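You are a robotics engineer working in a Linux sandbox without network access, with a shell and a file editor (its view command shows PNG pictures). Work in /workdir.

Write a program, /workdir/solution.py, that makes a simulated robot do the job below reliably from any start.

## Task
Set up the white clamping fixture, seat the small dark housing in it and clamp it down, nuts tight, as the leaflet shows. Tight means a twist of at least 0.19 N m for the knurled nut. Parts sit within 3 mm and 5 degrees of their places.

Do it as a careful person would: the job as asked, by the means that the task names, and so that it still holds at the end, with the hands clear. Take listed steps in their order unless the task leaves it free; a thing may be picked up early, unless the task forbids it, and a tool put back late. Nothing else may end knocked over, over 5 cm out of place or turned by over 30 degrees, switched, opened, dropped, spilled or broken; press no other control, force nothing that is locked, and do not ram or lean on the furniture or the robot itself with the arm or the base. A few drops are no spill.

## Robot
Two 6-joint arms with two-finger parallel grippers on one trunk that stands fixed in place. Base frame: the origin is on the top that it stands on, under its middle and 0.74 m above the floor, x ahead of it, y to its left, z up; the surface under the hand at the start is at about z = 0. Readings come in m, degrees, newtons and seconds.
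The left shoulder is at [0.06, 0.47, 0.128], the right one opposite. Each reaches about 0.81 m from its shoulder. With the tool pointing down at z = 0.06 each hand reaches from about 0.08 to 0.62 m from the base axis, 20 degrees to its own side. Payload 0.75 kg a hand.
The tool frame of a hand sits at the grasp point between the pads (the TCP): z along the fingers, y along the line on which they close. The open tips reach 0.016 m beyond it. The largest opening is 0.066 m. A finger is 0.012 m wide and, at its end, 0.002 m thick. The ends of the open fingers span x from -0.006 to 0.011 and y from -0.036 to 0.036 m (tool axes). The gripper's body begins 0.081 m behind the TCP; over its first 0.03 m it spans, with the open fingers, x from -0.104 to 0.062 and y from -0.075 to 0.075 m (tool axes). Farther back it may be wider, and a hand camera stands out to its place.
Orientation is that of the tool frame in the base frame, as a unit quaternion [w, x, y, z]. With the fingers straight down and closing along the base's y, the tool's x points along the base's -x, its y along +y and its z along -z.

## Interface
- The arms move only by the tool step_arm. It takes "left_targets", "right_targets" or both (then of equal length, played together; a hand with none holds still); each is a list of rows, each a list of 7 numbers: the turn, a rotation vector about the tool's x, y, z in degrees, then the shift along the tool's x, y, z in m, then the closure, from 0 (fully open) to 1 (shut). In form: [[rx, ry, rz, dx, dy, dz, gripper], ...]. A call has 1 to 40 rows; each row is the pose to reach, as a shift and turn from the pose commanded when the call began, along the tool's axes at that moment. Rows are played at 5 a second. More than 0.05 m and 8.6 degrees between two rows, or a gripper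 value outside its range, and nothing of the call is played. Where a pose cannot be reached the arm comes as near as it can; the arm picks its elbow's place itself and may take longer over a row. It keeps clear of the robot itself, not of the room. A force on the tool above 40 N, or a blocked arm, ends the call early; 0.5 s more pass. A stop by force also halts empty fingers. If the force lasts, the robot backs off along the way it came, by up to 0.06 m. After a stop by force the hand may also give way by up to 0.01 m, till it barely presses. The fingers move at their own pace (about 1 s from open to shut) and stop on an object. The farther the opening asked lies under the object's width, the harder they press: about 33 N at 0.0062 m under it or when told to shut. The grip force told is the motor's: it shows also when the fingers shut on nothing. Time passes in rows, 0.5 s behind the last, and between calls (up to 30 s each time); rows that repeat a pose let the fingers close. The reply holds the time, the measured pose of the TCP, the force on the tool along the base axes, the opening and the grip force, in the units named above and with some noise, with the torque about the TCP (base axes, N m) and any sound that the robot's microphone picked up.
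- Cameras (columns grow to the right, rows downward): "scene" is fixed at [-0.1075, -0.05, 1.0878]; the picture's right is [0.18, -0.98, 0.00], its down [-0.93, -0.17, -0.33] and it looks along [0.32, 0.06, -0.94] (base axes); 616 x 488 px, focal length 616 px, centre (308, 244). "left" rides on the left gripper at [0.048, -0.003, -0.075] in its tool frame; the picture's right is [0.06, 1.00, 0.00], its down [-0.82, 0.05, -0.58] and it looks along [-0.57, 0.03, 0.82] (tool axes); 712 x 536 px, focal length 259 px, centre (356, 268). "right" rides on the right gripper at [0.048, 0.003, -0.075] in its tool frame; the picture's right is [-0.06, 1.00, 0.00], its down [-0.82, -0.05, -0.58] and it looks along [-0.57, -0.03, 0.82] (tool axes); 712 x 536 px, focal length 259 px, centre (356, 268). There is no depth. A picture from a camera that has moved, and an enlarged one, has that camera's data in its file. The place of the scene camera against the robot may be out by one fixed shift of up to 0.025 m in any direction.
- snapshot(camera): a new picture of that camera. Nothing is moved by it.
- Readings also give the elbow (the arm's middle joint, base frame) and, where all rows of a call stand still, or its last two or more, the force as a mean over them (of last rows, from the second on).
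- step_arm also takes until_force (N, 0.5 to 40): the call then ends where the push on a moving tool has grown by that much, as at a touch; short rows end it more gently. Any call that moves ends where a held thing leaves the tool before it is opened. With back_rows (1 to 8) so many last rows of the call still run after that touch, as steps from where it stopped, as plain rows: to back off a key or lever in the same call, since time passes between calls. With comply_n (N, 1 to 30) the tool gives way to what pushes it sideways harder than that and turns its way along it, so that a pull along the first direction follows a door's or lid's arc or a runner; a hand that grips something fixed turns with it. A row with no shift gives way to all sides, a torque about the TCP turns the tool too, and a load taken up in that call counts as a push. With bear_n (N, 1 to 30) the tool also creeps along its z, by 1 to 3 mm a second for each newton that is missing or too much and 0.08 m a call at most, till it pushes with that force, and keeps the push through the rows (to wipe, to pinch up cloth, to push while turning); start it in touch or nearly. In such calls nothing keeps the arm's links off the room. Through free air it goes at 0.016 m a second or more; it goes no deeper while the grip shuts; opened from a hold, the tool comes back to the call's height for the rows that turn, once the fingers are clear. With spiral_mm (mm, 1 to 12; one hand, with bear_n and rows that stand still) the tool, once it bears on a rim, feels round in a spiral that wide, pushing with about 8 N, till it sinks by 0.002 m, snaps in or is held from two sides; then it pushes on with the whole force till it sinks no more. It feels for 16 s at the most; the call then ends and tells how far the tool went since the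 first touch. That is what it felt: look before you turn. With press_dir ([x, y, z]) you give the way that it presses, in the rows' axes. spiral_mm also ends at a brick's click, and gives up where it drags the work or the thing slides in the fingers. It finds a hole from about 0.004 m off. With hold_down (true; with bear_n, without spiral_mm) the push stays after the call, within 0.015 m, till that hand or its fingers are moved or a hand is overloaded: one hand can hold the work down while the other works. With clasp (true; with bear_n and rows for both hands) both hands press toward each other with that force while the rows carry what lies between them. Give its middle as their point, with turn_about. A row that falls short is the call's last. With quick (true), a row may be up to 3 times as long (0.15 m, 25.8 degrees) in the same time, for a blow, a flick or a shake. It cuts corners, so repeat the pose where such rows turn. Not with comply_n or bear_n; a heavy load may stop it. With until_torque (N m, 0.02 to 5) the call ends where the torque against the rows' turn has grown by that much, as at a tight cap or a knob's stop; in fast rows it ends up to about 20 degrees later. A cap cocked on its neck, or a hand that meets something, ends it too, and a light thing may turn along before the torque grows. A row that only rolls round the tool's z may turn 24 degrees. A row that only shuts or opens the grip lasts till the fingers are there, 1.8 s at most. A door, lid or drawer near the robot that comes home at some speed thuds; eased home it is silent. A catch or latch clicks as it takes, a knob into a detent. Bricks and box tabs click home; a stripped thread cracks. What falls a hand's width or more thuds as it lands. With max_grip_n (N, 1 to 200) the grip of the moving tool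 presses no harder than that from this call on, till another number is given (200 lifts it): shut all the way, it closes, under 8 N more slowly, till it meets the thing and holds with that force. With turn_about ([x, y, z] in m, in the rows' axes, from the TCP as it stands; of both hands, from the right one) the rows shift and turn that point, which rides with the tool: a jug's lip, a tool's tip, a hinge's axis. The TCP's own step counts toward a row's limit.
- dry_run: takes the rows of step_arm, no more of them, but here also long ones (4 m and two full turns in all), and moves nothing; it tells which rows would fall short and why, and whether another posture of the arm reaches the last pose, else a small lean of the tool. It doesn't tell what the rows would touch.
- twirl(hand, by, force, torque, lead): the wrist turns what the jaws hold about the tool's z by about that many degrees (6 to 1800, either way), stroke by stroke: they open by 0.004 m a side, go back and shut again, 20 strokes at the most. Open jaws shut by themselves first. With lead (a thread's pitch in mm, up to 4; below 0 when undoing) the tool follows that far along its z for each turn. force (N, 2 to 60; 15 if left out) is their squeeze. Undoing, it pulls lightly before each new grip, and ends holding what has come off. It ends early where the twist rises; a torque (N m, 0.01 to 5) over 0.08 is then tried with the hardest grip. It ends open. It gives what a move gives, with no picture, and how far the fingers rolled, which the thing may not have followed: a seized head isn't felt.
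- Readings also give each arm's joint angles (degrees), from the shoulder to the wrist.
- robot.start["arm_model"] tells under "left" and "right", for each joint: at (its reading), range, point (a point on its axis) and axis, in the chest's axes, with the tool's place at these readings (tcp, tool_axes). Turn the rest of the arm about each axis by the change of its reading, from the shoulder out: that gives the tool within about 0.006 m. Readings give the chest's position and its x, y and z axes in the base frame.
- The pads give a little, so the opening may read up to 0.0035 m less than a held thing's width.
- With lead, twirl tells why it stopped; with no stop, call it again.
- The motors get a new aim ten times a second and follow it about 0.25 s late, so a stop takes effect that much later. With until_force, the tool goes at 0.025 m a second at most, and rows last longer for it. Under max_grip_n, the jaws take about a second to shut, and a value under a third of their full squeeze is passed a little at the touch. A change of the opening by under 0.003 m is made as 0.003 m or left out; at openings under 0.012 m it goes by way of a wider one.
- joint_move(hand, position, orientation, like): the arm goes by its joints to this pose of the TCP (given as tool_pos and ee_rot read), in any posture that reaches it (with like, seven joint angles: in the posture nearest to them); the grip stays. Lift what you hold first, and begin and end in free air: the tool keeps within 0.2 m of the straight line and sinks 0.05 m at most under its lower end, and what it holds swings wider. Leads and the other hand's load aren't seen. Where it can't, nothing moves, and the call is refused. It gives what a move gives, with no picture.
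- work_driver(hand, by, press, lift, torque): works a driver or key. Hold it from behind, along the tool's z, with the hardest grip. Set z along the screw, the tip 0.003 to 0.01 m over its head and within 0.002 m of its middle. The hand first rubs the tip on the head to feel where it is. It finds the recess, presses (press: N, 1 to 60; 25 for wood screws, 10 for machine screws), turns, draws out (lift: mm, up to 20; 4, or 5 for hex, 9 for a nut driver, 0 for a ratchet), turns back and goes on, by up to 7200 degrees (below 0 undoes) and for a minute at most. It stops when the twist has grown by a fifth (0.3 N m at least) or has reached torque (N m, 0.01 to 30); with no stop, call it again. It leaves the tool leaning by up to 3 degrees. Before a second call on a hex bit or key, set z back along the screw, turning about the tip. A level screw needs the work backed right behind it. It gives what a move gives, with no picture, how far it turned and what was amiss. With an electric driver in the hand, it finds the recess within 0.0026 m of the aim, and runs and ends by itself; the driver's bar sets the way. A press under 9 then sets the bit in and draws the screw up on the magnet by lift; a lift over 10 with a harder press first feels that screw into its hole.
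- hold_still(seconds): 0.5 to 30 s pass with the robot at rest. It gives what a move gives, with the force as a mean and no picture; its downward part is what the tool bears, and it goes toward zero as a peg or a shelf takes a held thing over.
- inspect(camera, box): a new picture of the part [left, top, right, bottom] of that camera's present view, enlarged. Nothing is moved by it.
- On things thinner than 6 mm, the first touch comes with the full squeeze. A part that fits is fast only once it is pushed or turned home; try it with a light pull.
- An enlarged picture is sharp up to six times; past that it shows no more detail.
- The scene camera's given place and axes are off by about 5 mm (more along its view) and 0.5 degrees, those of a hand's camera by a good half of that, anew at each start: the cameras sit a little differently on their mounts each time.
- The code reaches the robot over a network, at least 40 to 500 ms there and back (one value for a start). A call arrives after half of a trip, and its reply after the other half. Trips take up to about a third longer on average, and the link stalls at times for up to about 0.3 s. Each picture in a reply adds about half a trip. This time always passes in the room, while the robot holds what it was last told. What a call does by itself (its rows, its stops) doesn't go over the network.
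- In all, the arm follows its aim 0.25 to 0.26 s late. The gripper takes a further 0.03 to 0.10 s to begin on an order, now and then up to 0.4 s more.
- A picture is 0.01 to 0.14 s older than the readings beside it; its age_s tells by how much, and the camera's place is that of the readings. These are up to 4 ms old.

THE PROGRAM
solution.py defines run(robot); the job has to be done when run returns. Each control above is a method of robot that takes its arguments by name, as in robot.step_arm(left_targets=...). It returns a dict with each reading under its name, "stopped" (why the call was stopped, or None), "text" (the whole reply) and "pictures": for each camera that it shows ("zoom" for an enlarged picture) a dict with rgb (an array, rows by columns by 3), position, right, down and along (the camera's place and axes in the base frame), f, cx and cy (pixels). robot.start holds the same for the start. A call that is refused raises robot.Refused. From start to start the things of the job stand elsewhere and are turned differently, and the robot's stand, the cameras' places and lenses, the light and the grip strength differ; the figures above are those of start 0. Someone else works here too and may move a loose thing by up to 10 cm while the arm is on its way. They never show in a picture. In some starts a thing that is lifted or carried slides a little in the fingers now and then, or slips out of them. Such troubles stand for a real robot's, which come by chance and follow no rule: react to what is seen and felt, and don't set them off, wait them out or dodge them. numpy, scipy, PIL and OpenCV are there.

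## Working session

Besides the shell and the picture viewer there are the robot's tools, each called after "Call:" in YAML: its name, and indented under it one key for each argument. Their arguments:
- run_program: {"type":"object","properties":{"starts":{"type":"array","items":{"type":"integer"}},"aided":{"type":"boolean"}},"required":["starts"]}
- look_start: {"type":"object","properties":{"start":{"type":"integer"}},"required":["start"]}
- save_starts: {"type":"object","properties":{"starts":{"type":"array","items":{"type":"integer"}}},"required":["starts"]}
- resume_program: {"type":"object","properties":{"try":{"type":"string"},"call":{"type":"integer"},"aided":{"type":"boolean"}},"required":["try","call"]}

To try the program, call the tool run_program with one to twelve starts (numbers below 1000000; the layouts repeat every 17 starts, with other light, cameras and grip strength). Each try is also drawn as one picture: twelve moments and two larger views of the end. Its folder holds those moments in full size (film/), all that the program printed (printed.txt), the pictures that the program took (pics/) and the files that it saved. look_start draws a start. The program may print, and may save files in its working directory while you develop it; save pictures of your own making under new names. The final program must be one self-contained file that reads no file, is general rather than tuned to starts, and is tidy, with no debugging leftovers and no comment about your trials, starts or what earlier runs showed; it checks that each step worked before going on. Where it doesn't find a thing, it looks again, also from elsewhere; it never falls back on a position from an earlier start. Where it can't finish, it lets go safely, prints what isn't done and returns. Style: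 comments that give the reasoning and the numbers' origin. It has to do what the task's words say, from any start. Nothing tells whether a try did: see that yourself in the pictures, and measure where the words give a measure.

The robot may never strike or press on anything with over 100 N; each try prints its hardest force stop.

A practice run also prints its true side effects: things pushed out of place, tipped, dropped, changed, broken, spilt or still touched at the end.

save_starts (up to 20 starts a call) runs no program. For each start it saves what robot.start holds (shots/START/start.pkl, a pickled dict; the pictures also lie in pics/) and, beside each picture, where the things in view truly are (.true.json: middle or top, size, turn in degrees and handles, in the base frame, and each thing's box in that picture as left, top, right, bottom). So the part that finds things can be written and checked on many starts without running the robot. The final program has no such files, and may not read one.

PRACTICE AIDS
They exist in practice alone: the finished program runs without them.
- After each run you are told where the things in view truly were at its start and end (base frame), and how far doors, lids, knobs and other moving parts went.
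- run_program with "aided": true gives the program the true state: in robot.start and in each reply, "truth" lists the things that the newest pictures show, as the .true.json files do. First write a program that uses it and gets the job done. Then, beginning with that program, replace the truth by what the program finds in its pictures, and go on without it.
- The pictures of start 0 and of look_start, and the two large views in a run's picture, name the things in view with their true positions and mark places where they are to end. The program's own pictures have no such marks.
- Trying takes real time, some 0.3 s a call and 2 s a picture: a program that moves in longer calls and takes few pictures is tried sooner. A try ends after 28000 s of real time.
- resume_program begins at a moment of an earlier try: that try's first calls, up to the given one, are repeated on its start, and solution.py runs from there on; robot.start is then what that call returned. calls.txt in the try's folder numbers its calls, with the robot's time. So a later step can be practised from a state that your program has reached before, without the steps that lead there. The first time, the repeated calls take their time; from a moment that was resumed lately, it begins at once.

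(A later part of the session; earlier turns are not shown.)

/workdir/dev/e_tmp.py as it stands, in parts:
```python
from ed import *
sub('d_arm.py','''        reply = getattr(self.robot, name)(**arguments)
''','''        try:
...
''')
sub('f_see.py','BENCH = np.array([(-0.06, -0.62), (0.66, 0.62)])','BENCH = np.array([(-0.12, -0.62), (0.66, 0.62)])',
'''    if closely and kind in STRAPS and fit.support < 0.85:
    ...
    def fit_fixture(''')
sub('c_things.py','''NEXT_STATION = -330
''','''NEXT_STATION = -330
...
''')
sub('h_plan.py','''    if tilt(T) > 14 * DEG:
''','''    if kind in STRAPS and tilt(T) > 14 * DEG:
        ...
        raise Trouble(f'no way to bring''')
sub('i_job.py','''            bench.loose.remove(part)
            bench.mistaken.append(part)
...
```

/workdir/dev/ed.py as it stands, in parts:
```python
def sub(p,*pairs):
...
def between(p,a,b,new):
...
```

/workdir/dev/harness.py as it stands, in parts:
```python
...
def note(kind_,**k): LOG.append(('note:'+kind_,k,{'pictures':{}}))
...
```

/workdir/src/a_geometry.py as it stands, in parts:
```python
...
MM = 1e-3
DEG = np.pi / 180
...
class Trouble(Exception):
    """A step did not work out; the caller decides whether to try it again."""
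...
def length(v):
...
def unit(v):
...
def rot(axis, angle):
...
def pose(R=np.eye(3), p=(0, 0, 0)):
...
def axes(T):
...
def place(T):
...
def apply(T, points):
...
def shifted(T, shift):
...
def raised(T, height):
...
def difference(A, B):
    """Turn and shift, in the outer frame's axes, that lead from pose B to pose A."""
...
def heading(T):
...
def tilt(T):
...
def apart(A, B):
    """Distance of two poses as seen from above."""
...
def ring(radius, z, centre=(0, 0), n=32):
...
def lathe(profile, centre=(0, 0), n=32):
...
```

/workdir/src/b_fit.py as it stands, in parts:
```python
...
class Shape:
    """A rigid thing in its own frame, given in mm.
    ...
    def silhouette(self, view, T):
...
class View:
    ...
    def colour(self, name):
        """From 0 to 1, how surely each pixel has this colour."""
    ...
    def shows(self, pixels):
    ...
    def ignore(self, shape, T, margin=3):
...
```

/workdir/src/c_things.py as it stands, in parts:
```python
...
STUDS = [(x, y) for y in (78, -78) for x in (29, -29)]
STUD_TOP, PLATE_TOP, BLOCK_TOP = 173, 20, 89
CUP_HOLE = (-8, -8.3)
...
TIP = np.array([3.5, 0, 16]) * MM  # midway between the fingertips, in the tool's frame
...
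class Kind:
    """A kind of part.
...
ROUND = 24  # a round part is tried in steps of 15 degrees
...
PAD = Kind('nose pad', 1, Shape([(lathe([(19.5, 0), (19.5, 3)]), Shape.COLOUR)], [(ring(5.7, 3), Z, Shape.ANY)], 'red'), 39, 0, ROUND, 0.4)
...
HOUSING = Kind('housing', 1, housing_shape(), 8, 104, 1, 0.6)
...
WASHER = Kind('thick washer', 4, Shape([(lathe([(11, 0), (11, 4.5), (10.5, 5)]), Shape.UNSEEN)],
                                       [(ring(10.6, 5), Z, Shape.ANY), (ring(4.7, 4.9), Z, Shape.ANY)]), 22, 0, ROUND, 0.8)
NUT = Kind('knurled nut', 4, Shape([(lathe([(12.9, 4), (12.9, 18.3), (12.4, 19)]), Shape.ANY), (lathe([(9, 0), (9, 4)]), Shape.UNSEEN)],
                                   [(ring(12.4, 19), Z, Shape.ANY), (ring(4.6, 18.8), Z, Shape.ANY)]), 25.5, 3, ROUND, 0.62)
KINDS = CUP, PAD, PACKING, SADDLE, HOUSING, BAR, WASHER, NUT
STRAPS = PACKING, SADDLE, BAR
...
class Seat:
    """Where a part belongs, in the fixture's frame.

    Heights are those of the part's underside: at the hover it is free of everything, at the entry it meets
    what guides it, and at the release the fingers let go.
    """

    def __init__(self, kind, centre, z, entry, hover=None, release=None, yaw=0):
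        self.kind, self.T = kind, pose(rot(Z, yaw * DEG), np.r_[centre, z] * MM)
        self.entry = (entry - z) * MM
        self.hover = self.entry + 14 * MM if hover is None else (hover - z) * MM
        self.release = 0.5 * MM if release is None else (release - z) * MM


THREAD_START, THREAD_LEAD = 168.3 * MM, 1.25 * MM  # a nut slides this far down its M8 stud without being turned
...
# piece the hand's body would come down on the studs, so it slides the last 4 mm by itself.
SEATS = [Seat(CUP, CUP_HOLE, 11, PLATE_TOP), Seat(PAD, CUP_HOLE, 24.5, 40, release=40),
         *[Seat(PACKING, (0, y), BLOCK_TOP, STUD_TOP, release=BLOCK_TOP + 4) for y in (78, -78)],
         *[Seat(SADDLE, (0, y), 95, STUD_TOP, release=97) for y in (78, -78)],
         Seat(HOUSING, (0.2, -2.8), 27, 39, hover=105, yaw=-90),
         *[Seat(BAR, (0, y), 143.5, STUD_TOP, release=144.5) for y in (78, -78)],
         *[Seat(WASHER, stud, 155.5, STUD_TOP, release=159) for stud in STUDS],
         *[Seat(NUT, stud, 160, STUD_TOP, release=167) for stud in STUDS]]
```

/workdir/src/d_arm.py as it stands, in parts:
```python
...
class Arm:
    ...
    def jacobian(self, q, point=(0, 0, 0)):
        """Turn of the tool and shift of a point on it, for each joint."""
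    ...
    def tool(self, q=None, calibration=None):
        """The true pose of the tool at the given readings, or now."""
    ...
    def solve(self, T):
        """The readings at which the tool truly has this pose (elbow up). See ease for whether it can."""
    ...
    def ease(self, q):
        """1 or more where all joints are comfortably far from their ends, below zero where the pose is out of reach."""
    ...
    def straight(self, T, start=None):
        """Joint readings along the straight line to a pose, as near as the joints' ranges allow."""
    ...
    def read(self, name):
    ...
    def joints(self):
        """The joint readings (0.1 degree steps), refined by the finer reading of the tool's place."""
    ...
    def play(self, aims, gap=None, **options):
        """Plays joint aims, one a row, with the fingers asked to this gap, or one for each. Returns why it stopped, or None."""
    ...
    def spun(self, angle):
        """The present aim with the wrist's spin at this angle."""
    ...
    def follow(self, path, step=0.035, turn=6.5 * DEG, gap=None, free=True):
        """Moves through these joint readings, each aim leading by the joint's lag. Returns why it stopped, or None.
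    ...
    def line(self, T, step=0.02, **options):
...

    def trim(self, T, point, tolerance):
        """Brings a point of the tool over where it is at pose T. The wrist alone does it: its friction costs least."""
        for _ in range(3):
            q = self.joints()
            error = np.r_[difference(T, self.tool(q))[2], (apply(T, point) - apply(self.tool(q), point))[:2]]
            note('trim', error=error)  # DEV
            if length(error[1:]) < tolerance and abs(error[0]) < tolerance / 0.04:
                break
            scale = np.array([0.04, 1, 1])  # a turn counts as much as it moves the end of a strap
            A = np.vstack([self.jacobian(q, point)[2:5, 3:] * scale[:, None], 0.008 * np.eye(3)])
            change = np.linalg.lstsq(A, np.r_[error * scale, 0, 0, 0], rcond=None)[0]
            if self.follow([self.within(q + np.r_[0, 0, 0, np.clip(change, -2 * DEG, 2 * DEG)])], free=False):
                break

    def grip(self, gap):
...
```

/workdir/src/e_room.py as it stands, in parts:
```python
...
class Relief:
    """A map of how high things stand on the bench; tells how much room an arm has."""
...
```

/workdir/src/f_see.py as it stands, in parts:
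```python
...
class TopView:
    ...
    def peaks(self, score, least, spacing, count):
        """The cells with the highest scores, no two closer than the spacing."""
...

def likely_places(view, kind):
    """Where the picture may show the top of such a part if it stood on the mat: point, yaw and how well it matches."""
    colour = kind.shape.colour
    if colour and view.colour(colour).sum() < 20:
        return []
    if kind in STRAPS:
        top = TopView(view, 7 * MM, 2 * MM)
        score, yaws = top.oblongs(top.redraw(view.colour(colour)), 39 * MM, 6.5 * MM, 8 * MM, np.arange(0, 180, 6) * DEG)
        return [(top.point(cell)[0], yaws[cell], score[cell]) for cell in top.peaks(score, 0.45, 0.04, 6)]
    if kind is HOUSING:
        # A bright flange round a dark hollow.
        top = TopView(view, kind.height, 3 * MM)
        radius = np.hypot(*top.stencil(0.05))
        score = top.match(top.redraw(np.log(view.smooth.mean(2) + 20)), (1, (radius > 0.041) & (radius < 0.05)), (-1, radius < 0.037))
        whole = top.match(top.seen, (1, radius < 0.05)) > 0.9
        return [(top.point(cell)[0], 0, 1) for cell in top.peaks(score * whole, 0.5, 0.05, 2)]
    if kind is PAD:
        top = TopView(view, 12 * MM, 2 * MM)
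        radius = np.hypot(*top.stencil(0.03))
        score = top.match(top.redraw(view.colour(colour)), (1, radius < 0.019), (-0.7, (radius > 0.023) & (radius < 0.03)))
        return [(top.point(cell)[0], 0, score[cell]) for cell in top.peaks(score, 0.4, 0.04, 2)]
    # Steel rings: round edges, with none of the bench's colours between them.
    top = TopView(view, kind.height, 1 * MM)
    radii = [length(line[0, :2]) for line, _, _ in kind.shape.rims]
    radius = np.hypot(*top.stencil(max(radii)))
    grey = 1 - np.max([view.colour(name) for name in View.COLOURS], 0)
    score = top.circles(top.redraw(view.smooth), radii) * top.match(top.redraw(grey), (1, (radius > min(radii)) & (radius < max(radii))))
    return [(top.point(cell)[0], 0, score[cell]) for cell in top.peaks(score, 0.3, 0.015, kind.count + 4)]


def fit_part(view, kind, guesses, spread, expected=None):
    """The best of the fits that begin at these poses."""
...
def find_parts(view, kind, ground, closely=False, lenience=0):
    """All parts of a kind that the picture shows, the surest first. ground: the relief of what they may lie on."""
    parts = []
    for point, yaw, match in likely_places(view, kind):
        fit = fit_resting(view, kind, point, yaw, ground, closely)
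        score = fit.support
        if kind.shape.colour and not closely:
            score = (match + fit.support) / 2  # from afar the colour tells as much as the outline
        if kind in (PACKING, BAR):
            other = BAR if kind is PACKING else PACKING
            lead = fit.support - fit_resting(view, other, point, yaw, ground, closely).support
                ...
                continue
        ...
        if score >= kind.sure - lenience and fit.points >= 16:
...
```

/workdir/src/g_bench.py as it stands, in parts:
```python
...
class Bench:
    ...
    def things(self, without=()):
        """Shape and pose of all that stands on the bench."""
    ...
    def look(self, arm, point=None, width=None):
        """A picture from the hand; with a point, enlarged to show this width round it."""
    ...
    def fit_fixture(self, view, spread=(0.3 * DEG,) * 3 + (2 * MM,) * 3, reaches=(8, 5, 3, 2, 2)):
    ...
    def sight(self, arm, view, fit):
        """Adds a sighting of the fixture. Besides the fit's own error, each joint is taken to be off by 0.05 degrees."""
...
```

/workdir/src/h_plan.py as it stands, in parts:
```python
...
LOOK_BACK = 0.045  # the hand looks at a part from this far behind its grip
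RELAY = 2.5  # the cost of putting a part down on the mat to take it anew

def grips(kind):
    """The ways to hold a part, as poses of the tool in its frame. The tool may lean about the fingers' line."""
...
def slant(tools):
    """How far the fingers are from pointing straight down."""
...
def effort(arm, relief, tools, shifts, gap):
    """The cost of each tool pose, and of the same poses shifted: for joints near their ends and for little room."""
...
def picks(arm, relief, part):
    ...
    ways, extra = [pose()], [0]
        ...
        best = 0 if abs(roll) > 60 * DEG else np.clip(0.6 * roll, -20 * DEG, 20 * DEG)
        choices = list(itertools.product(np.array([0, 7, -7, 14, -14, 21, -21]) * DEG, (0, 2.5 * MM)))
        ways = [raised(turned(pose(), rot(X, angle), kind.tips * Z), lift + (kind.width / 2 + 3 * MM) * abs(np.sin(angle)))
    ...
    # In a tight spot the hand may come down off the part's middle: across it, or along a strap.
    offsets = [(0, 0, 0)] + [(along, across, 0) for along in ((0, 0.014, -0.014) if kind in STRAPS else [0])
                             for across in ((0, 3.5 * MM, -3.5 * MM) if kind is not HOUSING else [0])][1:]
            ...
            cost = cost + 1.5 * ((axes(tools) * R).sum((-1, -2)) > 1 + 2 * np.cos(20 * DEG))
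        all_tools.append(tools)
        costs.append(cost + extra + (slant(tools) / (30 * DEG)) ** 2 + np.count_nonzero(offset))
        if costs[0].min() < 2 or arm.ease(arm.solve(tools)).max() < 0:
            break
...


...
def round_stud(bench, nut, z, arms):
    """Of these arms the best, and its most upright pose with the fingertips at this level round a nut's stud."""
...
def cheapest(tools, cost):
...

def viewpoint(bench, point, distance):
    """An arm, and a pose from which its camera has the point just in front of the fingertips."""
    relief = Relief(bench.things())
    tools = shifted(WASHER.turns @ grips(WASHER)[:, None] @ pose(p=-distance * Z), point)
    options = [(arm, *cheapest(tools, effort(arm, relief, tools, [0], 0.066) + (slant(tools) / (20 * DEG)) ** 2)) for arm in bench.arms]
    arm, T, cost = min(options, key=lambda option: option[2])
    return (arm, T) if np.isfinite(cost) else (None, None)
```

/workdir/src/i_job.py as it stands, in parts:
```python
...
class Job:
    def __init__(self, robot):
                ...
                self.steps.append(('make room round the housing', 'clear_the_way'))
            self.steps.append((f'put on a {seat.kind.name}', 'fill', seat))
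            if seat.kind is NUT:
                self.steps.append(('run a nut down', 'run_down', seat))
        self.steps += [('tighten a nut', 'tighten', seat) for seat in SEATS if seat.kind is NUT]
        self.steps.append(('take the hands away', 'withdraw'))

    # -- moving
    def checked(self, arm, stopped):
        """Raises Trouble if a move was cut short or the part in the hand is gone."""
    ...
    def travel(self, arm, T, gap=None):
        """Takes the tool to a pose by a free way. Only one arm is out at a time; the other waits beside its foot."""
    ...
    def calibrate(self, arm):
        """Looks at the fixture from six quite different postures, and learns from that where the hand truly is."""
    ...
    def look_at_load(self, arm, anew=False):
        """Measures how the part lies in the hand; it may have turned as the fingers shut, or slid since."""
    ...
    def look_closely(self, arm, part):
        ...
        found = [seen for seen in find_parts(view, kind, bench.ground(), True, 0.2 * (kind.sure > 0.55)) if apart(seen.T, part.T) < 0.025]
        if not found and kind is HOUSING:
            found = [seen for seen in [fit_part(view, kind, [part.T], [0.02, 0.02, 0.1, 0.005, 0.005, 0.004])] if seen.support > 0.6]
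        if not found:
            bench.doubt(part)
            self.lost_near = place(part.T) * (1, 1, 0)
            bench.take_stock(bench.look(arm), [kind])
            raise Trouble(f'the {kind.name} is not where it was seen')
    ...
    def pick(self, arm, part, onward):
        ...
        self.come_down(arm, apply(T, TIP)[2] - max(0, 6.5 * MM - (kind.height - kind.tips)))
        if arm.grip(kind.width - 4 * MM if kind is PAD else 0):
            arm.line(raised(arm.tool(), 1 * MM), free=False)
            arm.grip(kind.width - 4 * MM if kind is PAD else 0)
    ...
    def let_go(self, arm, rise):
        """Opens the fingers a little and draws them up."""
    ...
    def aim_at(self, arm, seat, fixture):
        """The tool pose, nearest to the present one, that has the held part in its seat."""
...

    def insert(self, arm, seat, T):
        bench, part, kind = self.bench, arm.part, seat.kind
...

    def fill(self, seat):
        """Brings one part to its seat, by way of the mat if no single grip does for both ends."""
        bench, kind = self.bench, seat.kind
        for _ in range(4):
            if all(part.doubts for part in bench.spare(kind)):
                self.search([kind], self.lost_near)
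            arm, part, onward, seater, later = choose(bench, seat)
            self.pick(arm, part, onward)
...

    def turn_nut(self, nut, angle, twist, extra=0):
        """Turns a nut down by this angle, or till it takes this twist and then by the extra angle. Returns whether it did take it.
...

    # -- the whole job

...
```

```bash
cd /workdir; cat dev/harness.py dev/build.sh dev/ed.py dev/lib.py dev/show.py dev/trace.py dev/p1.py dev/x2.py dev/pics.py dev/t21.py; ls; ls runs 2>/dev/null | tail -20
```

```text
# ---- dev harness (not part of the final program)
import pickle, time, traceback, io
LOG=[]
def note(kind_,**k): LOG.append(('note:'+kind_,k,{'pictures':{}}))
def _strip(r):
    r=dict(r); P={}
    for c,p in r.get('pictures',{}).items():
        p=dict(p); p['png']=cv2.imencode('.png',np.asarray(p.pop('rgb'))[:,:,::-1],[cv2.IMWRITE_PNG_COMPRESSION,1])[1]; P[c]=p
    r['pictures']=P; return r
_f=open('log.pk','wb')
def _dump():
    while LOG: pickle.dump(LOG.pop(0),_f)
    _f.flush()
_call=Link.call
NCALL=[0]; FIRST=[True]
def _logged(self,name,**a):
    if FIRST[0]: LOG.append(('start',{},_strip(self.robot.start))); FIRST[0]=False
    r=_call(self,name,**a); NCALL[0]+=1; s=_strip(r); s['n']=NCALL[0]; LOG.append((name,a,s)); _dump(); return r
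Link.call=_logged
_print=print
def print(*a,**k): note('print',text=' '.join(map(str,a))); _print(f'[{NCALL[0]}]',*a,**k)
class _P(pickle.Pickler):
    def persistent_id(self,o):
        if isinstance(o,Kind): return ('kind',o.name)
        if isinstance(o,Seat): return ('seat',SEATS.index(o))
        if isinstance(o,Link): return ('link',0)
        if isinstance(o,type) and o.__name__ in ('Job','Bench','Arm','Part'): return ('class',o.__name__)
    def reducer_override(self,o):
        if type(o).__name__ in ('Job','Bench','Arm','Part'): return (object.__new__,(type(o),),o.__dict__)
        return NotImplemented
def checkpoint(job,tag):
    note('checkpoint',tag=tag,n=NCALL[0],left=len(job.steps))
    lens=[a.lens for a in job.bench.arms]+[job.bench.scene_lens]
    small=[dict(l,rgb=np.zeros(l['rgb'].shape,np.uint8)) for l in lens]
    job.bench.arms[0].lens,job.bench.arms[1].lens,job.bench.scene_lens=small
    b=io.BytesIO(); _P(b).dump(job); import zlib; open(f'state_{NCALL[0]}.pz','wb').write(zlib.compress(b.getvalue()))
def restore(robot,path):
    import zlib
    link=Link(robot); NCALL[0]=int(path.split('_')[-1][:-3])
    class U(pickle.Unpickler):
        def persistent_load(self,i):
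            return {'kind':lambda:[k for k in KINDS if k.name==i[1]][0],'seat':lambda:SEATS[i[1]],'link':lambda:link,'class':lambda:globals()[i[1]]}[i[0]]()
    job=U(io.BytesIO(zlib.decompress(open(path,'rb').read()))).load()
    if 'left_tool_pos' not in link.state: link.call('hold_still',seconds=.5)
    return job
_run=run
def run(robot):
    t=time.process_time()
    try: _run(robot)
    except SystemExit: pass
    except Exception: print(traceback.format_exc()[-900:])
    note('end',cpu=time.process_time()-t); _dump()
#!/bin/bash
cd /workdir; cat src/*.py dev/harness.py "$@" > solution.py; python -c "import ast;ast.parse(open('solution.py').read())"
def sub(p,*pairs):
    p='/workdir/src/'+p if '/' not in p else p
    s=open(p).read()
    for a,b in zip(pairs[::2],pairs[1::2]):
        assert s.count(a)==1,(p,a,s.count(a)); s=s.replace(a,b)
    open(p,'w').write(s)
def between(p,a,b,new):
    p='/workdir/src/'+p if '/' not in p else p
    s=open(p).read(); assert s.count(a)==1,(a,s.count(a)); i=s.index(a); j=len(s) if b is None else s.index(b,i); open(p,'w').write(s[:i]+new+s[j:])
import sys; sys.path.insert(0,'/workdir/dev')
from util import *
import types, glob, json, time
def note(*a,**k): pass
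def checkpoint(*a,**k): pass
for f in sorted(glob.glob('/workdir/src/*.py')): exec(compile(open(f).read(),f,'exec'))
np.set_printoptions(suppress=True,linewidth=170,precision=3)
def shot(s):
    st=pickle.load(open(f'/workdir/shots/{s}/start.pkl','rb')); T={}
    for c in ('scene','left','right'):
        for t in json.load(open(f'/workdir/shots/{s}/pics/000_{c}.true.json'))['things']: T[(t['name'],tuple(t['centre']))]=t
    return st,list(T.values())
def draw(v,shape,T,im=None,col=(0,255,0),sp=4):
    im=v.rgb.copy() if im is None else im
    for u in shape.edge_points(v,T,sp)[1]: cv2.circle(im,tuple(np.round(u*16).astype(int)),10,col,-1,cv2.LINE_AA,4)
    return im
def views_of(d):
    """(meta, picture) for every picture that has a view note"""
    L=load(d); out=[]; last=None
    for n,k,r in L:
        if r['pictures'] and n!='start': last=list(r['pictures'].values())[0]; last['truth']=r.get('truth'); last['n']=r.get('n')
        if n=='note:view': out.append((k,last))
    st=L[0][2]
    for p in st['pictures'].values(): img(p)
    return L,st,out
def mkview(B,k,p):
    img(p); v=View(p,k['T'],B.mats[k['side']])
    if k['side']!='scene': v.ignore(finger_shape(k['gap']),k['tool'],1.2*MM/.1*v.f)
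    return v
TRUTH={'locating cup':CUP,'nose pad':PAD,'small axle housing':HOUSING,'brass packing piece':PACKING,'vee saddle':SADDLE,'clamp bar':BAR,'thick washer':WASHER,'knurled nut':NUT}
def true_pose(t):
    k=TRUTH[t['name']]; yaw=t['yaw']+(90 if k in (PACKING,SADDLE,BAR) else 0)
    return pose(rot(Z,yaw*DEG),np.array(t['centre'])-[0,0,k.height/2])
def anchored(run,s):
    """views of a stage-1 run with cameras anchored at the true fixture"""
    import os
    c=f'/workdir/tmp/anch_{run}_{s}.pkl'
    L,st,V=views_of(f'{run}_start{s}'); B=Bench(Link(types.SimpleNamespace(start=st))); tr=shot(s%17)[1]
    F=pose(p=np.array([t for t in tr if t['name']=='nose pad'][0]['centre'])*[1,1,0]+[-.08,-.257,0]); B.fixture=F
    vs=[mkview(B,*x) for x in V[2:]]
    if os.path.exists(c): Ts=pickle.load(open(c,'rb'))
    else:
        T=F@inverse(find_fixture(vs[0],F).T)@vs[0].T
        for v in vs[:10]: v.T=T
        f=fit_shape(FIXTURE,vs[1:10],F,[.02]*6,(8,5,3,2)); T=F@inverse(f.T)@T
        Ts=[T]*10+[F@inverse(find_fixture(v,F).T)@v.T for v in vs[10:]]; pickle.dump(Ts,open(c,'wb'))
    for v,T in zip(vs,Ts): v.T=T
    return B,vs,tr
def view_at(d,ns):
    L,st,V=views_of(d); B=Bench(Link(types.SimpleNamespace(start=st)))
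    out={p['n']:(mkview(B,k,p),k,p.get('truth')) for k,p in V if p['n'] in ns}
    return [out[n] for n in ns]
def notes(d,tag):
    n=0; out=[]
    for name,k,r in load(d):
        n=r.get('n',n)
        if name=='note:'+tag: out.append((n,k))
    return out
from lib import *
# show.py run [first last] : a compact account of a run's notes
def f(v,s=MM,n=1): return '('+','.join(f'{x/s:.{n}f}' for x in np.ravel(v))+')'
def dd(d): return f(d[:3],DEG)+f(d[3:])
def main(d,a=0,b=10**9,only=None):
    L=load(d); n=0; truth=[]; t=0
    for name,k,r in L:
        if 'n' in r: n=r['n']
        if r.get('truth'): truth=r['truth']
        t=r.get('time',t)
        if not a<=n<=b: continue
        s=None; tag=name[5:]
        if only and tag not in only and name not in only: continue
        if tag=='pick': s=f"{k['kind']} moved {dd(difference(k['after'],k['before']))} at {f(place(k['after']),n=0)} slant {slant(k['tool'])/DEG:.0f}"
        elif tag=='grip': s=f"{k['kind']} off {dd(difference(k['got'],k['want']))} gap {k['gap']/MM:.1f} F {k['force']} {k.get('F')}"
        elif tag=='load': s=f"{k['kind']} change {dd(difference(k['after'],k['before']))} sup {k['support']:.2f} gap {k['gap']/MM:.1f}"
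        elif tag=='aim': s=f"{k['kind']} local {dd(difference(k['local'],k['fixture']))} sup {k['support']:.2f} n {k['points']}"
        elif tag in('enter','seated'): s=f"{k['kind']} short {k['short']/MM:.1f} off {dd(k['off'])} F {k['force']}"
        elif tag=='confirm': s=f"{k['kind']} sup {k['support']:.2f} err {dd(k['error'])} n {k['points']}"
        elif tag=='trim': s=f(k['error'][0],DEG,2)+f(k['error'][1:],MM,2)
        elif tag=='plan': s=f"{k['kind']} {k['side']} cost {k['cost']:.1f} relay {k['relay']:.1f} slant {k['slant']/DEG:.0f}"
        elif tag=='print': s=k['text'][:200]
        elif tag=='checkpoint': s=f"{k['tag']} left {k['left']} t {t}"
        elif tag=='lag' and only: s=f"{k['side']} missed {f(k['missed'],DEG,2)}"
        elif tag=='found' and only: s=f"{k['kind']} {f(place(k['T']),n=0)} tilt {tilt(k['T'])/DEG:.0f} sup {k['support']:.2f} match {k['match']:.2f}"
        elif name.startswith('note:') and tag not in('lag','found','view','cal','stock','fingers'): s=' '.join(f'{a}={np.round(v,3) if not isinstance(v,(str,bool,type(None))) else v}' for a,v in k.items())
        elif r.get('stopped'): tag=name; s=r['stopped']
        if s: print(n,tag,s)
if __name__=='__main__':
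    A=sys.argv[1:]; main(A[0],int(A[1]) if len(A)>1 else 0,int(A[2]) if len(A)>2 else 10**9,A[3:] or None)
from lib import *
from show import f,dd
import zlib,io,os
def job_at(d,n,st):
    ns=sorted(int(p.split('_')[-1][:-3]) for p in glob.glob(f'/workdir/runs/{d}/state_*.pz')); m=max([x for x in ns if x<=n] or ns[:1])
    link=Link(types.SimpleNamespace(start=st))
    class U(pickle.Unpickler):
        def persistent_load(self,i):
            return {'kind':lambda:[k for k in KINDS if k.name==i[1]][0],'seat':lambda:SEATS[i[1]],'link':lambda:link,'class':lambda:globals()[i[1]]}[i[0]]()
    return U(io.BytesIO(zlib.decompress(open(f'/workdir/runs/{d}/state_{m}.pz','rb').read()))).load()
if __name__=='__main__':
  d,a,b=sys.argv[1],int(sys.argv[2]),int(sys.argv[3]); L=load(d); J=job_at(d,a,L[0][2]); n=0
  for name,k,r in L:
    n=r.get('n',n)
    if a<=n<=b and 'left_tool_pos' in r:
        J.link.state=r; side=k.get('hand') or ('left' if 'left_targets' in k else 'right'); arm=J.bench.arms[side=='right']; T=arm.tool()
        print(n,name,len(k.get(side+'_targets',[])),side[0],'t',r['time'],'tip',f(apply(T,TIP)),'yaw',f(heading(T),DEG),'q',f(arm.joints(),DEG,2),'gap',f(arm.gap),'F',r[side+'_contact_force'],r['stopped'] or '')
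from lib import *
# offline planner test on the truth
def bench_of(s):
    st,tr=shot(s); B=Bench(Link(types.SimpleNamespace(start=st)))
    B.fixture=pose(p=np.array([t for t in tr if t['name']=='nose pad'][0]['centre'])*[1,1,0]+[-.08,-.257,0])
    B.loose=[Part(TRUTH[t['name']],true_pose(t)) for t in tr if t['name'] in TRUTH]
    v=View(st['pictures']['scene'],B.scene_pose,B.mats['scene']); f=find_leaflet(v,B.fixture)
    if f.support>.5: B.leaflet=inverse(B.fixture)@f.T
    return B
if __name__=='__main__':
  for s in map(int,sys.argv[1:]):
    B=bench_of(s); out=[]; t0=time.time()
    for seat in SEATS:
        k=seat.kind
        if k is HOUSING:
            for arm,part in hemmed_in(B):
                tools,cost=picks(arm,Relief(B.things(without=[part])),part); T,c=cheapest(tools,cost); arm.part=part; part.held=inverse(T)@part.T
                part.T=resting_place(B,arm,arm)@part.held; arm.part=part.held=None; out.append(f'MOVE {part.kind.name} {c:.1f} to {place(part.T)[:2]}')
        if not B.spare(k):
            held=inverse(grips(k)); r=Relief(B.things())
            out.append(f'{k.name.split()[-1]}:none({min(placings(a,r,seat,B.fixture,held)[1].min() for a in B.arms):.1f})'); B.placed.append(Part(k,B.fixture@seat.T)); continue
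        try:
            arm,part,onward,seater,later=choose(B,seat); relay=later.min()+RELAY
            tools,cost=picks(arm,Relief(B.things(without=[part])),part); T,c=cheapest(tools,cost+onward[:,None])
            held=inverse(T)@part.T
            P,c2=cheapest(*placings(arm,Relief(B.things(without=[part])),seat,B.fixture,held[None]))
            tag=''
            if c2>relay+.5:
                arm.part=part; part.held=held
                try:
                    part.T=resting_place(B,arm,seater,later)@held; part.T=pose(rot(Z,heading(part.T)),place(part.T)*(1,1,0)); arm.part=part.held=None
                    tag=f'R{place(part.T)[:2].round(2)}{(picks(seater,Relief(B.things(without=[part])),part)[1].min(1)+later).min():.1f}'
                except Trouble: tag='NOREST'
                arm.part=part.held=None
            out.append(f'{k.name.split()[-1]}:{arm.side[0]}{c:.1f}/{c2:.1f} s{slant(T)/DEG:.0f}/{slant(P)/DEG:.0f}{tag}')
        except Trouble as e:
            out.append(f'{k.name}:FAIL'); part=B.spare(k)[0]
        B.loose.remove(part); part.T=B.fixture@seat.T; B.placed.append(part)
    for p in B.placed[-4:]:
        a,T=round_stud(B,p,.166,B.arms); out.append(f'{a.side[0]}{slant(T)/DEG:.0f}')
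    print(s,B.fixture[:2,3],round(time.time()-t0),' '.join(out),flush=True)
def tell(arm,tag,r=None):
    T=arm.tool(); tr=[(round(t['centre'][2]*1e3),t['yaw']) for t in arm.link.state.get('truth',[]) if t['name']=='knurled nut' and length(np.array(t['centre'])-place(T))<.03]
    print(tag,(apply(T,[0,0,.016])/MM).round(1),'spin',round(arm.joints()[5]/DEG,1),'lag',round((arm.aim-arm.joints())[5]/DEG,1),'gap',round(arm.gap/MM,1),'F',arm.read('contact_force'),'M',arm.read('moment')[2],tr,r and r[:130] or '')
def screw(self,arm,seat):
    second=SEATS.index(seat)%2==0
    tell(arm,'entered'); left=(3000 if second else 2200)*DEG; top=160*DEG
    while left>1e-3:
        by=min(top-arm.aim[5],left); a=arm.joints()[5]
        r=arm.play([arm.spun(arm.aim[5]+by)],0,until_torque=0.25); left-=by if not r else arm.joints()[5]-a
        tell(arm,f'left {left/DEG:.0f}',r)
        if r: break
        if left>1e-3:
            arm.play([arm.aim,arm.spun(-top),arm.spun(-top),arm.spun(-top)],[.034,.034,.034,0])
    if second:
        arm.play([arm.aim,arm.spun(-60*DEG),arm.spun(-60*DEG),arm.spun(-60*DEG)],[.034,.034,.034,0]); tell(arm,'regrip')
        checkpoint(self,'x')
        for k in range(14):
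            r=arm.play([arm.spun(arm.aim[5]+4*DEG)]*2,0); tell(arm,'step',r)
            if abs(arm.read('moment')[2])>.7: break
        print(arm.link.state['text'][-300:])
        self.link.picture('scene')
        raise SystemExit
Job.screw=screw
def _run(robot):
    job=restore(robot,'/workdir/runs/012_start10/state_383.pz')
    for p in job.bench.placed:
        if p.kind is BAR: p.T=raised(p.T,-2.5*MM)
    job.work()
from lib import *
# pics.py run cols scale n n n ... : the pictures of these calls
d=sys.argv[1]; ns=list(map(int,sys.argv[4:])); L=load(d); P={r['n']:list(r['pictures'].values())[0] for n,k,r in L if r.get('n') in ns and r['pictures']}
ns=[n for n in ns if n in P]; tile([img(P[n]) for n in ns],int(sys.argv[2]),'/workdir/tmp/a.png',float(sys.argv[3]),ns)
from lib import *
d=sys.argv[1]; a,b=map(int,sys.argv[2:4]); last=None
for name,k,r in load(d):
    if a<=r.get('n',-1)<=b and r.get('truth'):
        s=[(t['name'].split()[-1],*[round(x*1e3) for x in t['centre']],round(t['yaw'])) for t in r['truth'] if any(w in t['name'] for w in sys.argv[4:]) and t['centre'][2]>.1]
        if s!=last and s: print(r['n'],s)
        last=s
dev
old
pics
runs
shots
solution.py
src
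start0
tmp
012_start10
012_start13
013_start10
014_start10
015_start10
016_start10
016_start3
017_start3
017_start9
018_start1
018_start13
018_start3
018_start5
019_start1
020_start0
020_start1
020_start13
020_start3
020_start5
020_start6
```

```bash
cd /workdir; cp -r src old/src_020; cd dev; cat > e40.py <<'EOF'
from ed import *
sub('c_things.py',
"""NUT = Kind('knurled nut', 4, Shape([(lathe([(12.9, 4), (12.9, 18.3), (12.4, 19)]), Shape.ANY), (lathe([(9, 0), (9, 4)]), Shape.UNSEEN)],
                                   [(ring(12.4, 19), Z, Shape.ANY), (ring(4.6, 18.8), Z, Shape.ANY)]), 25.5, 3, ROUND, 0.62)""",
"""NUT = Kind('knurled nut', 4, Shape([(lathe([(12.4, 5), (12.4, 18.3), (11.9, 19)]), Shape.ANY), (lathe([(9, 0), (9, 5)]), Shape.UNSEEN)],
                                   [(ring(11.8, 19), Z, Shape.ANY), (ring(4.6, 18.8), Z, Shape.ANY)]), 25.5, 3, ROUND, 0.62)""",
"""    Heights are those of the part's underside: at the hover it is free of everything, at the entry it meets
    what guides it, and at the release the fingers let go.
    \"\"\"

    def __init__(self, kind, centre, z, entry, hover=None, release=None, yaw=0):
        self.kind, self.T = kind, pose(rot(Z, yaw * DEG), np.r_[centre, z] * MM)
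        self.entry = (entry - z) * MM
""",
"""    Heights are those of the part's underside: at the hover it is free of everything, at the entry it meets
    what guides it, a lead lower it is surely in, and at the release the fingers let go.
    \"\"\"

    def __init__(self, kind, centre, z, entry, hover=None, lead=4.5, release=None, yaw=0):
        self.kind, self.T = kind, pose(rot(Z, yaw * DEG), np.r_[centre, z] * MM)
        self.entry, self.inside = (entry - z) * MM, (entry - lead - z) * MM
""",
"Seat(PAD, CUP_HOLE, 24.5, 40, release=40)","Seat(PAD, CUP_HOLE, 24.5, 40, lead=-3.5, release=40)",
"*[Seat(NUT, stud, 160, STUD_TOP, release=167) for stud in STUDS]]","*[Seat(NUT, stud, 160.5, STUD_TOP, lead=2.7, release=165) for stud in STUDS]]")
sub('d_arm.py',
"""    def trim(self, T, point, tolerance):""",
"""    def dip(self, drop, point):
        \"\"\"Lowers a point of the tool by a few mm. Waist and elbow rest: their friction would throw it off its line.\"\"\"
        q, T, moving = self.joints(), self.tool(), [1, 3, 4, 5]
        for _ in range(2):
            error = np.r_[difference(T, self.tool(q))[2], apply(T, point) - drop * Z - apply(self.tool(q), point)]
            q[moving] += np.linalg.solve(self.jacobian(q, point)[2:, moving], error)
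        if self.ease(q) < 0 or length(difference(self.tool(q), T)[:3]) > 4 * DEG:
            return self.line(raised(T, -drop), 0.004, free=False)
        return self.follow([q], 0.004, free=False)

    def trim(self, T, point, tolerance):""")
sub('f_see.py',
"def likely_places(view, kind):","def likely_places(view, kind, closely):",
"for cell in top.peaks(score, 0.45, 0.04, 6)]","for cell in top.peaks(score, 0.25 if closely else 0.45, 0.04, 6)]",
"in likely_places(view, kind):\n        fit","in likely_places(view, kind, closely):\n        fit")
sub('h_plan.py',
"np.array([0, 7, -7, 14, -14, 21, -21]) * DEG","np.array([0, 7, -7, 14, -14, 21, -21, 28, -28]) * DEG",
"((0, 0.014, -0.014) if kind in STRAPS else [0])","((0, 0.014, -0.014, 0.026, -0.026) if kind in STRAPS else [0])",
"""        all_tools.append(tools)
        costs.append(cost + extra + (slant(tools) / (30 * DEG)) ** 2 + np.count_nonzero(offset))
""",
"""        grazing = np.clip(np.arccos(-(axes(tools) @ SIGHT)[..., 2]) / (10 * DEG) - 4.5, 0, None)
        all_tools.append(tools)
        costs.append(cost + extra + (slant(tools) / (30 * DEG)) ** 2 + grazing ** 2 + np.abs(offset) @ (1 / 0.014, 1 / 0.0035, 0))
""",
"RELAY = 2.5","SIGHT = unit(TIP + LOOK_BACK * Z - (0.048, 0, -0.075))  # the camera's line of sight to it then, in the tool's axes\nRELAY = 2.5")
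sub('i_job.py',
"""            self.steps.append((f'put on a {seat.kind.name}', 'fill', seat))
            if seat.kind is NUT:
                self.steps.append(('run a nut down', 'run_down', seat))
        self.steps += [('tighten a nut', 'tighten', seat) for seat in SEATS if seat.kind is NUT]
        self.steps.append(('take the hands away', 'withdraw'))
""",
"""            self.steps.append((f'put on a {seat.kind.name}', 'screw_on' if seat.kind is NUT else 'fill', seat))
        self.steps += [('tighten the nuts', 'tighten'), ('take the hands away', 'withdraw')]
""",
"""        if not found and kind is HOUSING:
            found = [seen for seen in [fit_part(view, kind, [part.T], [0.02, 0.02, 0.1, 0.005, 0.005, 0.004])] if seen.support > 0.6]
""",
"""        if not found:
            fit = fit_part(view, kind, [part.T], [0.02, 0.02, 0.1, 0.005, 0.005, 0.003])
            found = [fit] if fit.support > max(kind.sure, 0.6) else []
""",
"""        for _ in range(3):
            drop = apply(arm.tool(), TIP)[2] - z
            if drop > 1.2 * MM and arm.read('contact_force')[2] < 5:
                arm.line(raised(arm.tool(), -drop), 0.008, free=False)
""",
"""        for _ in range(3):
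            drop = apply(arm.tool(), TIP)[2] - z
            if drop > 1.2 * MM and arm.read('contact_force')[2] < 5:
                arm.dip(drop, TIP)
""",
"""        if arm.grip(kind.width - 4 * MM if kind is PAD else 0):
""",
"""        if apply(arm.tool(), TIP)[2] - apply(T, TIP)[2] > max(4 * MM, 0.6 * (kind.height - kind.tips)):
            raise Trouble(f'the fingers do not get down beside the {kind.name}')
        if arm.grip(kind.width - 4 * MM if kind is PAD else 0):
""")
between('i_job.py',"    def insert(self, arm, seat, T):","    def fill(self, seat):",'''    def line_up(self, arm, seat, planned):
        """From the hover, brings the part to just over its entry. Returns the tool's pose for the seated part.

        Part and fixture are measured by the same camera from the same spot, so that the arm's errors cancel.
        """
        bench, part = self.bench, arm.part
        self.look_at_load(arm)
        view = bench.look(arm)
        view.ignore(part.kind.shape, part.T)
        fit = bench.fit_fixture(view)
        fixture = fit.T if fit.support > 0.5 else bench.fixture
        T = self.aim_at(arm, seat, fixture)
        note('aim', kind=part.kind.name, fixture=bench.fixture, local=fit.T, support=fit.support, points=fit.points, T=T)  # DEV
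        if length(difference(T, planned)[:2]) > 12 * DEG:
            raise Trouble(f'the {part.kind.name} has turned in the fingers')
        if apart(T, arm.tool()) > 4 * MM:
            self.line(arm, raised(T, seat.hover))
        self.line(arm, raised(T, seat.entry + 4 * MM), 0.008)
        if part.kind is HOUSING:
            self.look_at_load(arm)
            T = self.aim_at(arm, seat, fixture)
        return T

    def insert(self, arm, seat, planned):
        part, kind = arm.part, seat.kind
        self.travel(arm, raised(planned, seat.hover))
        for attempt in range(6):
            T = self.line_up(arm, seat, planned)
            held = part.held

            def height():
                return (arm.tool() @ held)[2, 3] - (T @ held)[2, 3]

            # Later tries feel round the place, in case the pictures are misread in the same way each time.
            arm.trim(shifted(T, (attempt > 1) * 1.2 * MM * rot(Z, 1.6 * attempt) @ X), place(held), 0.45 * MM)
            # The arm is soft, about 1 N a mm: a part that is caught on the entry is pressed gently, and stays high.
            self.checked(arm, arm.dip(height() - max(seat.entry - 8 * MM, seat.release), place(held)))
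            note('enter', kind=kind.name, short=height() - seat.inside, off=difference(arm.tool() @ held, T @ held), force=arm.read('contact_force'))  # DEV
            # Or it tips over in the fingers.
            if height() < seat.inside and (kind is PAD or not self.look_at_load(arm) or tilt(part.T) < 10 * DEG):
                break
            self.line(arm, raised(arm.tool(), seat.hover - height()), free=False)
        else:
            raise Trouble(f'the {kind.name} does not go in')
        part.held = held
        if seat.entry - 8 * MM > seat.release + 0.1 * MM:
            self.line(arm, raised(T, seat.release), 0.012, free=False)
        note('seated', kind=kind.name, short=height() - seat.release, off=difference(arm.tool() @ part.held, T @ part.held), force=arm.read('contact_force'))  # DEV
        self.let_go(arm, min(seat.hover, seat.entry + 0.02) - seat.release + 0.01)
        self.confirm(arm, part, seat)

    def is_at(self, arm, kind, goal):
        """Whether the hand sees a part at this pose on the fixture. The fixture, seen from the same spot, refines the calibration."""
        bench = self.bench
        arm.grip(arm.OPENING)
        view = bench.look(arm)
        fit = bench.fit_fixture(view)
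        if fit.support > 0.6 and fit.points > 100:
            bench.sight(arm, view, fit)
            bench.calibrate()
        goal = bench.fixture @ goal
        view = bench.look(arm, apply(goal, kind.height * Z), min(1.15 * kind.size + 0.02, 0.17))
        if kind is PAD:
            # Down in the cup its edge is in the shade, but its colour shows.
            share = np.average(view.colour('red'), weights=kind.shape.silhouette(view, goal) * (1 - view.blind) + 1e-6)
            note('pad', share=share)  # DEV
            return share > 0.35
        fit = fit_part(view, kind, [goal], [0.05, 0.05, 0.03, 0.001, 0.001, 0.004])
        note('confirm', kind=kind.name, support=fit.support, error=difference(fit.T, goal), points=fit.points)  # DEV
        return fit.support > 0.5

    def confirm(self, arm, part, seat):
        """Checks in a picture that the part is in its seat; if it is not seen there, once more from another side."""
        bench, kind = self.bench, seat.kind
        goal = raised(seat.T, THREAD_START - seat.T[2, 3]) if kind is NUT else seat.T
        part.T = bench.fixture @ goal
        bench.loose.remove(part)
        bench.placed.append(part)
        self.seated[seat] = part
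        if not self.is_at(arm, kind, goal):
            arm, T = viewpoint(bench, apply(part.T, kind.height * Z), max(0.05, 0.2 - part.T[2, 3]), unlike=arm.tool())
            if arm is not None:
                self.travel(arm, T, arm.OPENING)
            if arm is None or not self.is_at(arm, kind, goal):
                self.write_off(seat)

    def write_off(self, seat):
        part = self.seated.pop(seat)
        self.bench.placed.remove(part)
        self.lost_near = place(part.T) * (1, 1, 0)
        raise Trouble(f'the {part.kind.name} is not in its place')

''')
sub('i_job.py',"""        for _ in range(4):
            if all(part.doubts""","""        for _ in range(4):
            if seat in self.seated:
                return
            if all(part.doubts""")
between('i_job.py',"    def turn_nut(self","    # -- the whole job",'''    def turn_nut(self, seat, level, twist, extra=0):
        """Turns a nut down to this level, or till it takes this twist and then by the extra angle.

        Returns the angle after which it took the twist, or infinity. The turns, counted from the thread's start,
        tell the nut's height better than a picture from above. The wrist alone turns, stroke by stroke, while the
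        nut slides down between the pads. (The robot's own twirl lets this soft arm sink with every stroke.)
        """
        nut = self.seated[seat]
        arm, T = round_stud(self.bench, nut, THREAD_START - 2 * MM, self.bench.arms)
        _, above = round_stud(self.bench, nut, THREAD_START + NUT.height + 8 * MM, [arm])
        self.travel(arm, above, NUT.gap)
        arm.trim(above, TIP * Z, 1.2 * MM)
        self.line(arm, T, 0.008)
        arm.trim(T, 0.008 * Z, 0.7 * MM)
        end, angle, stopped = 160 * DEG, 0, None
        wanted = max(2 * np.pi * (nut.T[2, 3] - level) / THREAD_LEAD, 90 * DEG)
        while angle < wanted - 5 * DEG and not stopped:
            self.checked(arm, arm.play([arm.aim] + [arm.spun(-end)] * 3, [NUT.gap] * 3 + [0]))
            if arm.gap < NUT.width / 2 and nut.T[2, 3] > THREAD_START - THREAD_LEAD:
                self.write_off(seat)
            if abs(arm.gap - NUT.width) > 5 * MM:
                raise Trouble(f'the fingers shut to {arm.gap / MM:.0f} mm on a nut')
            stopped = arm.play([arm.spun(min(wanted - angle - end, end - extra))], until_torque=twist)
            stroke = arm.joints()[5] + end
            angle += stroke
            nut.T = raised(nut.T, -THREAD_LEAD * stroke / (2 * np.pi))
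            note('stroke', angle=angle / DEG, z=nut.T[2, 3] / MM, tip=apply(arm.tool(), TIP * Z) / MM, slant=slant(arm.tool()) / DEG, gap=arm.gap / MM, F=arm.read('contact_force'), M=arm.read('moment')[2], stopped=stopped and stopped[:30])  # DEV
        if stopped and 'torque' not in stopped:
            self.checked(arm, stopped)
        if stopped and extra:
            self.checked(arm, arm.play(np.linspace(arm.aim, arm.spun(arm.aim[5] + extra), 5)[1:]))
            note('extra', gap=arm.gap / MM, F=arm.read('contact_force'), M=arm.read('moment')[2])  # DEV
        arm.grip(NUT.gap)
        self.checked(arm, arm.follow(arm.straight(pose(axes(above) @ rot(Z, arm.joints()[5] - arm.solve(above)[5]), place(above))), 0.015, free=False))
        note('nut', k=SEATS.index(seat) - 13, z=nut.T[2, 3] / MM, angle=angle / DEG, tight=bool(stopped))  # DEV
        return angle if stopped else np.inf

    def screw_on(self, seat):
        """Puts a nut on and runs it down to just over its washer."""
        self.fill(seat)
        self.turn_nut(seat, seat.T[2, 3] + MM, 0.22)
        if self.seated[seat].T[2, 3] > seat.T[2, 3] + 4 * MM:
            raise Trouble('a nut sticks on its thread')

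    def tighten(self):
        """The bars rock on the housing, and the housing on its soft pad. So the nuts are drawn down crosswise,
        a millimetre a round, till none of them gives any more.

        0.19 N m are asked for. Stopping at 0.27 leaves room for the reading's error, and a last 15 degrees add some 0.1.
        """
        seats = [SEATS[k] for k in (-4, -1, -3, -2)]
        for depth in np.arange(6) * MM:
            if max([self.turn_nut(seat, seat.T[2, 3] - depth, 0.27, 15 * DEG) for seat in seats]) < 75 * DEG:
                return
        raise Trouble('the nuts do not get tight')

''')
sub('h_plan.py',
'''def viewpoint(bench, point, distance):
    """An arm, and a pose from which its camera has the point just in front of the fingertips."""
    relief = Relief(bench.things())
    tools = shifted(WASHER.turns @ grips(WASHER)[:, None] @ pose(p=-distance * Z), point)
    options = [(arm, *cheapest(tools, effort(arm, relief, tools, [0], 0.066) + (slant(tools) / (20 * DEG)) ** 2)) for arm in bench.arms]
''','''def viewpoint(bench, point, distance, unlike=None):
    """An arm, and a pose from which its camera has the point just in front of the fingertips; if need be, from a new side."""
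    relief = Relief(bench.things())
    tools = shifted(WASHER.turns @ grips(WASHER)[:, None] @ pose(p=-distance * Z), point)
    cost = (slant(tools) / (20 * DEG)) ** 2 + (0 if unlike is None else 2 * np.cos(heading(tools) - heading(unlike)))
    options = [(arm, *cheapest(tools, cost + effort(arm, relief, tools, [0], arm.OPENING))) for arm in bench.arms]
''')
EOF
python e40.py && python p1.py 1 2 5; python show.py 020_start13 0 100000 stroke nut extra print | tail -42 | cut -c1-170
```

```text
1 [ 0.27  -0.162] 21 cup:l3.6/inf s13/13R[0.19 0.13]2.2 pad:r1.8/1.4 s18/18 piece:r0.5/0.3 s0/0 piece:r0.7/2.4 s7/7 saddle:l2.8/inf s0/0R[0.24 0.22]6.6 saddle:l8.0/inf s46/46R[0.21 0.21]6.1 MOVE clamp bar 0.7 to [ 0.46 -0.34] housing:r0.5/0.3 s8/8 bar:r0.1/0.1 s0/0 bar:r9.7/inf s42/42R[ 0.41 -0.34]0.1 washer:r0.4/0.2 s6/6 washer:r1.2/0.4 s9/9 washer:r1.7/1.1 s18/18 washer:l3.5/inf s24/24R[0.22 0.15]1.9 nut:r0.7/0.1 s3/3 nut:l1.7/1.3 s18/18 nut:r6.4/6.1 s44/44R[ 0.39 -0.34]0.1 nut:none(0.1) r0 r0 r0 r0
2 [ 0.37  -0.162] 21 cup:r0.9/0.8 s9/9 pad:l3.2/inf s3/3R[0.26 0.02]0.7 piece:r2.5/0.3 s3/3 piece:l2.8/inf s0/0R[0.26 0.02]0.4 saddle:l2.9/inf s0/0R[0.26 0.04]0.3 saddle:l4.4/inf s31/31R[0.24 0.04]0.4 housing:r0.5/0.3 s8/8 bar:r0.2/0.1 s0/0 bar:r0.3/0.1 s0/0 washer:r0.1/0.1 s0/0 washer:l2.7/inf s6/6R[0.26 0.05]0.1 washer:l2.8/inf s3/3R[0.27 0.03]0.1 washer:r4.2/4.3 s37/37R[ 0.19 -0.15]0.2 nut:r0.4/0.1 s0/0 nut:r1.1/0.6 s13/13 nut:l2.6/inf s0/0R[0.26 0.05]0.1 nut:none(0.1) r0 r0 r0 r0
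5 [ 0.37  -0.112] 19 cup:l3.5/inf s0/0R[0.22 0.19]5.4 pad:l3.1/inf s0/0R[0.28 0.06]0.8 piece:r1.9/4.2 s9/9R[ 0.19 -0.16]0.7 piece:l3.3/inf s7/7R[0.28 0.04]0.5 saddle:l3.1/inf s0/0R[0.28 0.04]0.8 saddle:l3.2/inf s13/13R[0.22 0.13]1.6 housing:r0.5/0.4 s8/8 bar:r0.7/0.5 s6/6 bar:r1.3/1.1 s7/7 washer:r0.5/0.4 s9/9 washer:r0.2/0.1 s3/3 washer:l2.6/inf s0/0R[0.26 0.06]0.1 washer:l2.6/inf s0/0R[0.26 0.06]0.1 nut:r1.0/0.6 s13/13 nut:r0.6/0.1 s3/3 nut:r2.4/0.6 s13/13 nut:none(0.1) r4 r0 r0 r0
529 stroke left=794.101 tip=[402.842 115.534 165.069] slant=0.454 gap=23.2 F=[ 2.  -2.3  0.1] M=0.02
531 stroke left=475.123 tip=[403.386 115.276 165.86 ] slant=0.721 gap=23.2 F=[ 2.5 -2.7 -0.8] M=0.05
533 stroke left=155.821 tip=[401.85  116.031 165.648] slant=0.253 gap=23.2 F=[0.  0.  0.5] M=0.03
535 stroke left=0.717 tip=[402.424 115.704 166.36 ] slant=0.456 gap=23.2 F=[ 3.2 -2.3  0.1] M=0.11
537 nut z=160.002 tight=False
562 stroke left=2934.921 tip=[343.322 116.24  164.31 ] slant=0.202 gap=23.2 F=[ 1.3 -0.5  0.7] M=0.02
564 stroke left=2615.626 tip=[344.2   115.916 163.754] slant=0.113 gap=23.0 F=[ 0.2 -1.3 -0.5] M=0.05
566 stroke left=2296.457 tip=[343.437 116.489 163.303] slant=0.446 gap=23.0 F=[-0.1 -0.1  0.1] M=0.08
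568 stroke left=1977.003 tip=[343.759 116.288 162.968] slant=0.341 gap=23.2 F=[ 1.5 -0.6  1.2] M=0.07
570 stroke left=1657.796 tip=[343.47  116.406 162.63 ] slant=0.447 gap=23.0 F=[-0.4  0.7  0.7] M=0.04
572 stroke left=1338.695 tip=[343.496 116.274 162.763] slant=0.456 gap=23.2 F=[ 0.8 -1.4 -0.8] M=0.03
574 stroke left=1019.589 tip=[343.968 115.97  162.678] slant=0.273 gap=23.2 F=[ 0.5  0.  -2.6] M=0.18
576 stroke left=969.383 tip=[344.365 116.406 163.219] slant=0.283 gap=23.2 F=[-0.2  1.2  1.9] M=-0.28
578 nut z=160.366 tight=True
614 stroke left=2070.991 tip=[402.395 -38.028 160.667] slant=3.19 gap=21.1 F=[2.1 3.9 0.8] M=0.06
616 stroke left=1751.684 tip=[402.656 -37.528 163.515] slant=3.289 gap=23.2 F=[-0.6  1.3 -0.4] M=0.07
618 stroke left=1432.569 tip=[402.605 -38.134 158.729] slant=2.828 gap=21.1 F=[3.9 3.4 3.4] M=0.06
620 stroke left=1113.32 tip=[402.347 -38.115 156.589] slant=2.644 gap=20.7 F=[ 0.7  1.6 -0.9] M=0.09
622 stroke left=794.093 tip=[402.597 -37.276 161.806] slant=3.352 gap=23.2 F=[1.7 2.5 2.9] M=0.07
624 stroke left=474.793 tip=[402.273 -38.384 161.964] slant=2.949 gap=23.2 F=[-3.9 -5.1 -1.4] M=0.04
626 stroke left=155.557 tip=[402.313 -37.497 161.456] slant=3.26 gap=23.2 F=[4.  4.7 3.4] M=0.06
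628 stroke left=0.922 tip=[401.185 -40.633 163.653] slant=2.718 gap=23.2 F=[-0.6  0.4  5.6] M=0.06
630 nut z=160.003 tight=False
681 stroke left=2935.307 tip=[343.821 -38.387 167.906] slant=0.809 gap=23.2 F=[ 1.4  2.3 -0.5] M=0.07
683 stroke left=2616.254 tip=[344.148 -38.498 168.579] slant=0.93 gap=23.2 F=[ 1.1  2.4 -0.1] M=0.08
685 stroke left=2297.328 tip=[344.006 -38.592 168.633] slant=0.991 gap=23.2 F=[ 1.6  2.1 -0.5] M=0.04
687 stroke left=1978.003 tip=[343.899 -38.291 169.127] slant=1.02 gap=23.2 F=[ 2.6  2.3 -0.1] M=0.07
689 stroke left=1793.98 tip=[344.133 -39.21  170.973] slant=0.922 gap=23.2 F=[ 0.6 -1.6 -0.7] M=-0.24
691 nut z=163.229 tight=True
691 print Trying again: a nut does not go down as it should.
701 stroke left=1767.146 tip=[342.796 -40.117 168.   ] slant=0.097 gap=23.2 F=[-2.6 -3.4  0.3] M=-0.28
703 nut z=163.136 tight=True
703 print Trying again: a nut does not go down as it should.
711 stroke left=1718.449 tip=[344.096 -39.907 167.304] slant=0.502 gap=23.2 F=[-2.2 -3.1  1.2] M=-0.3
713 nut z=162.967 tight=True
713 print Trying again: a nut does not go down as it should.
722 stroke left=1707.24 tip=[344.121 -39.739 170.789] slant=0.491 gap=23.2 F=[-1.3 -2.5 -0.6] M=-0.34
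724 nut z=162.928 tight=True
724 print Trying again: a nut does not go down as it should.
734 stroke left=1682.326 tip=[342.236 -40.193 165.793] slant=0.336 gap=23.2 F=[-0.8 -0.3  0.1] M=-0.3
736 nut z=162.841 tight=True
736 print Giving up: a nut does not go down as it should. Not done: run a nut down; tighten a nut (4 times); take the hands away.
```

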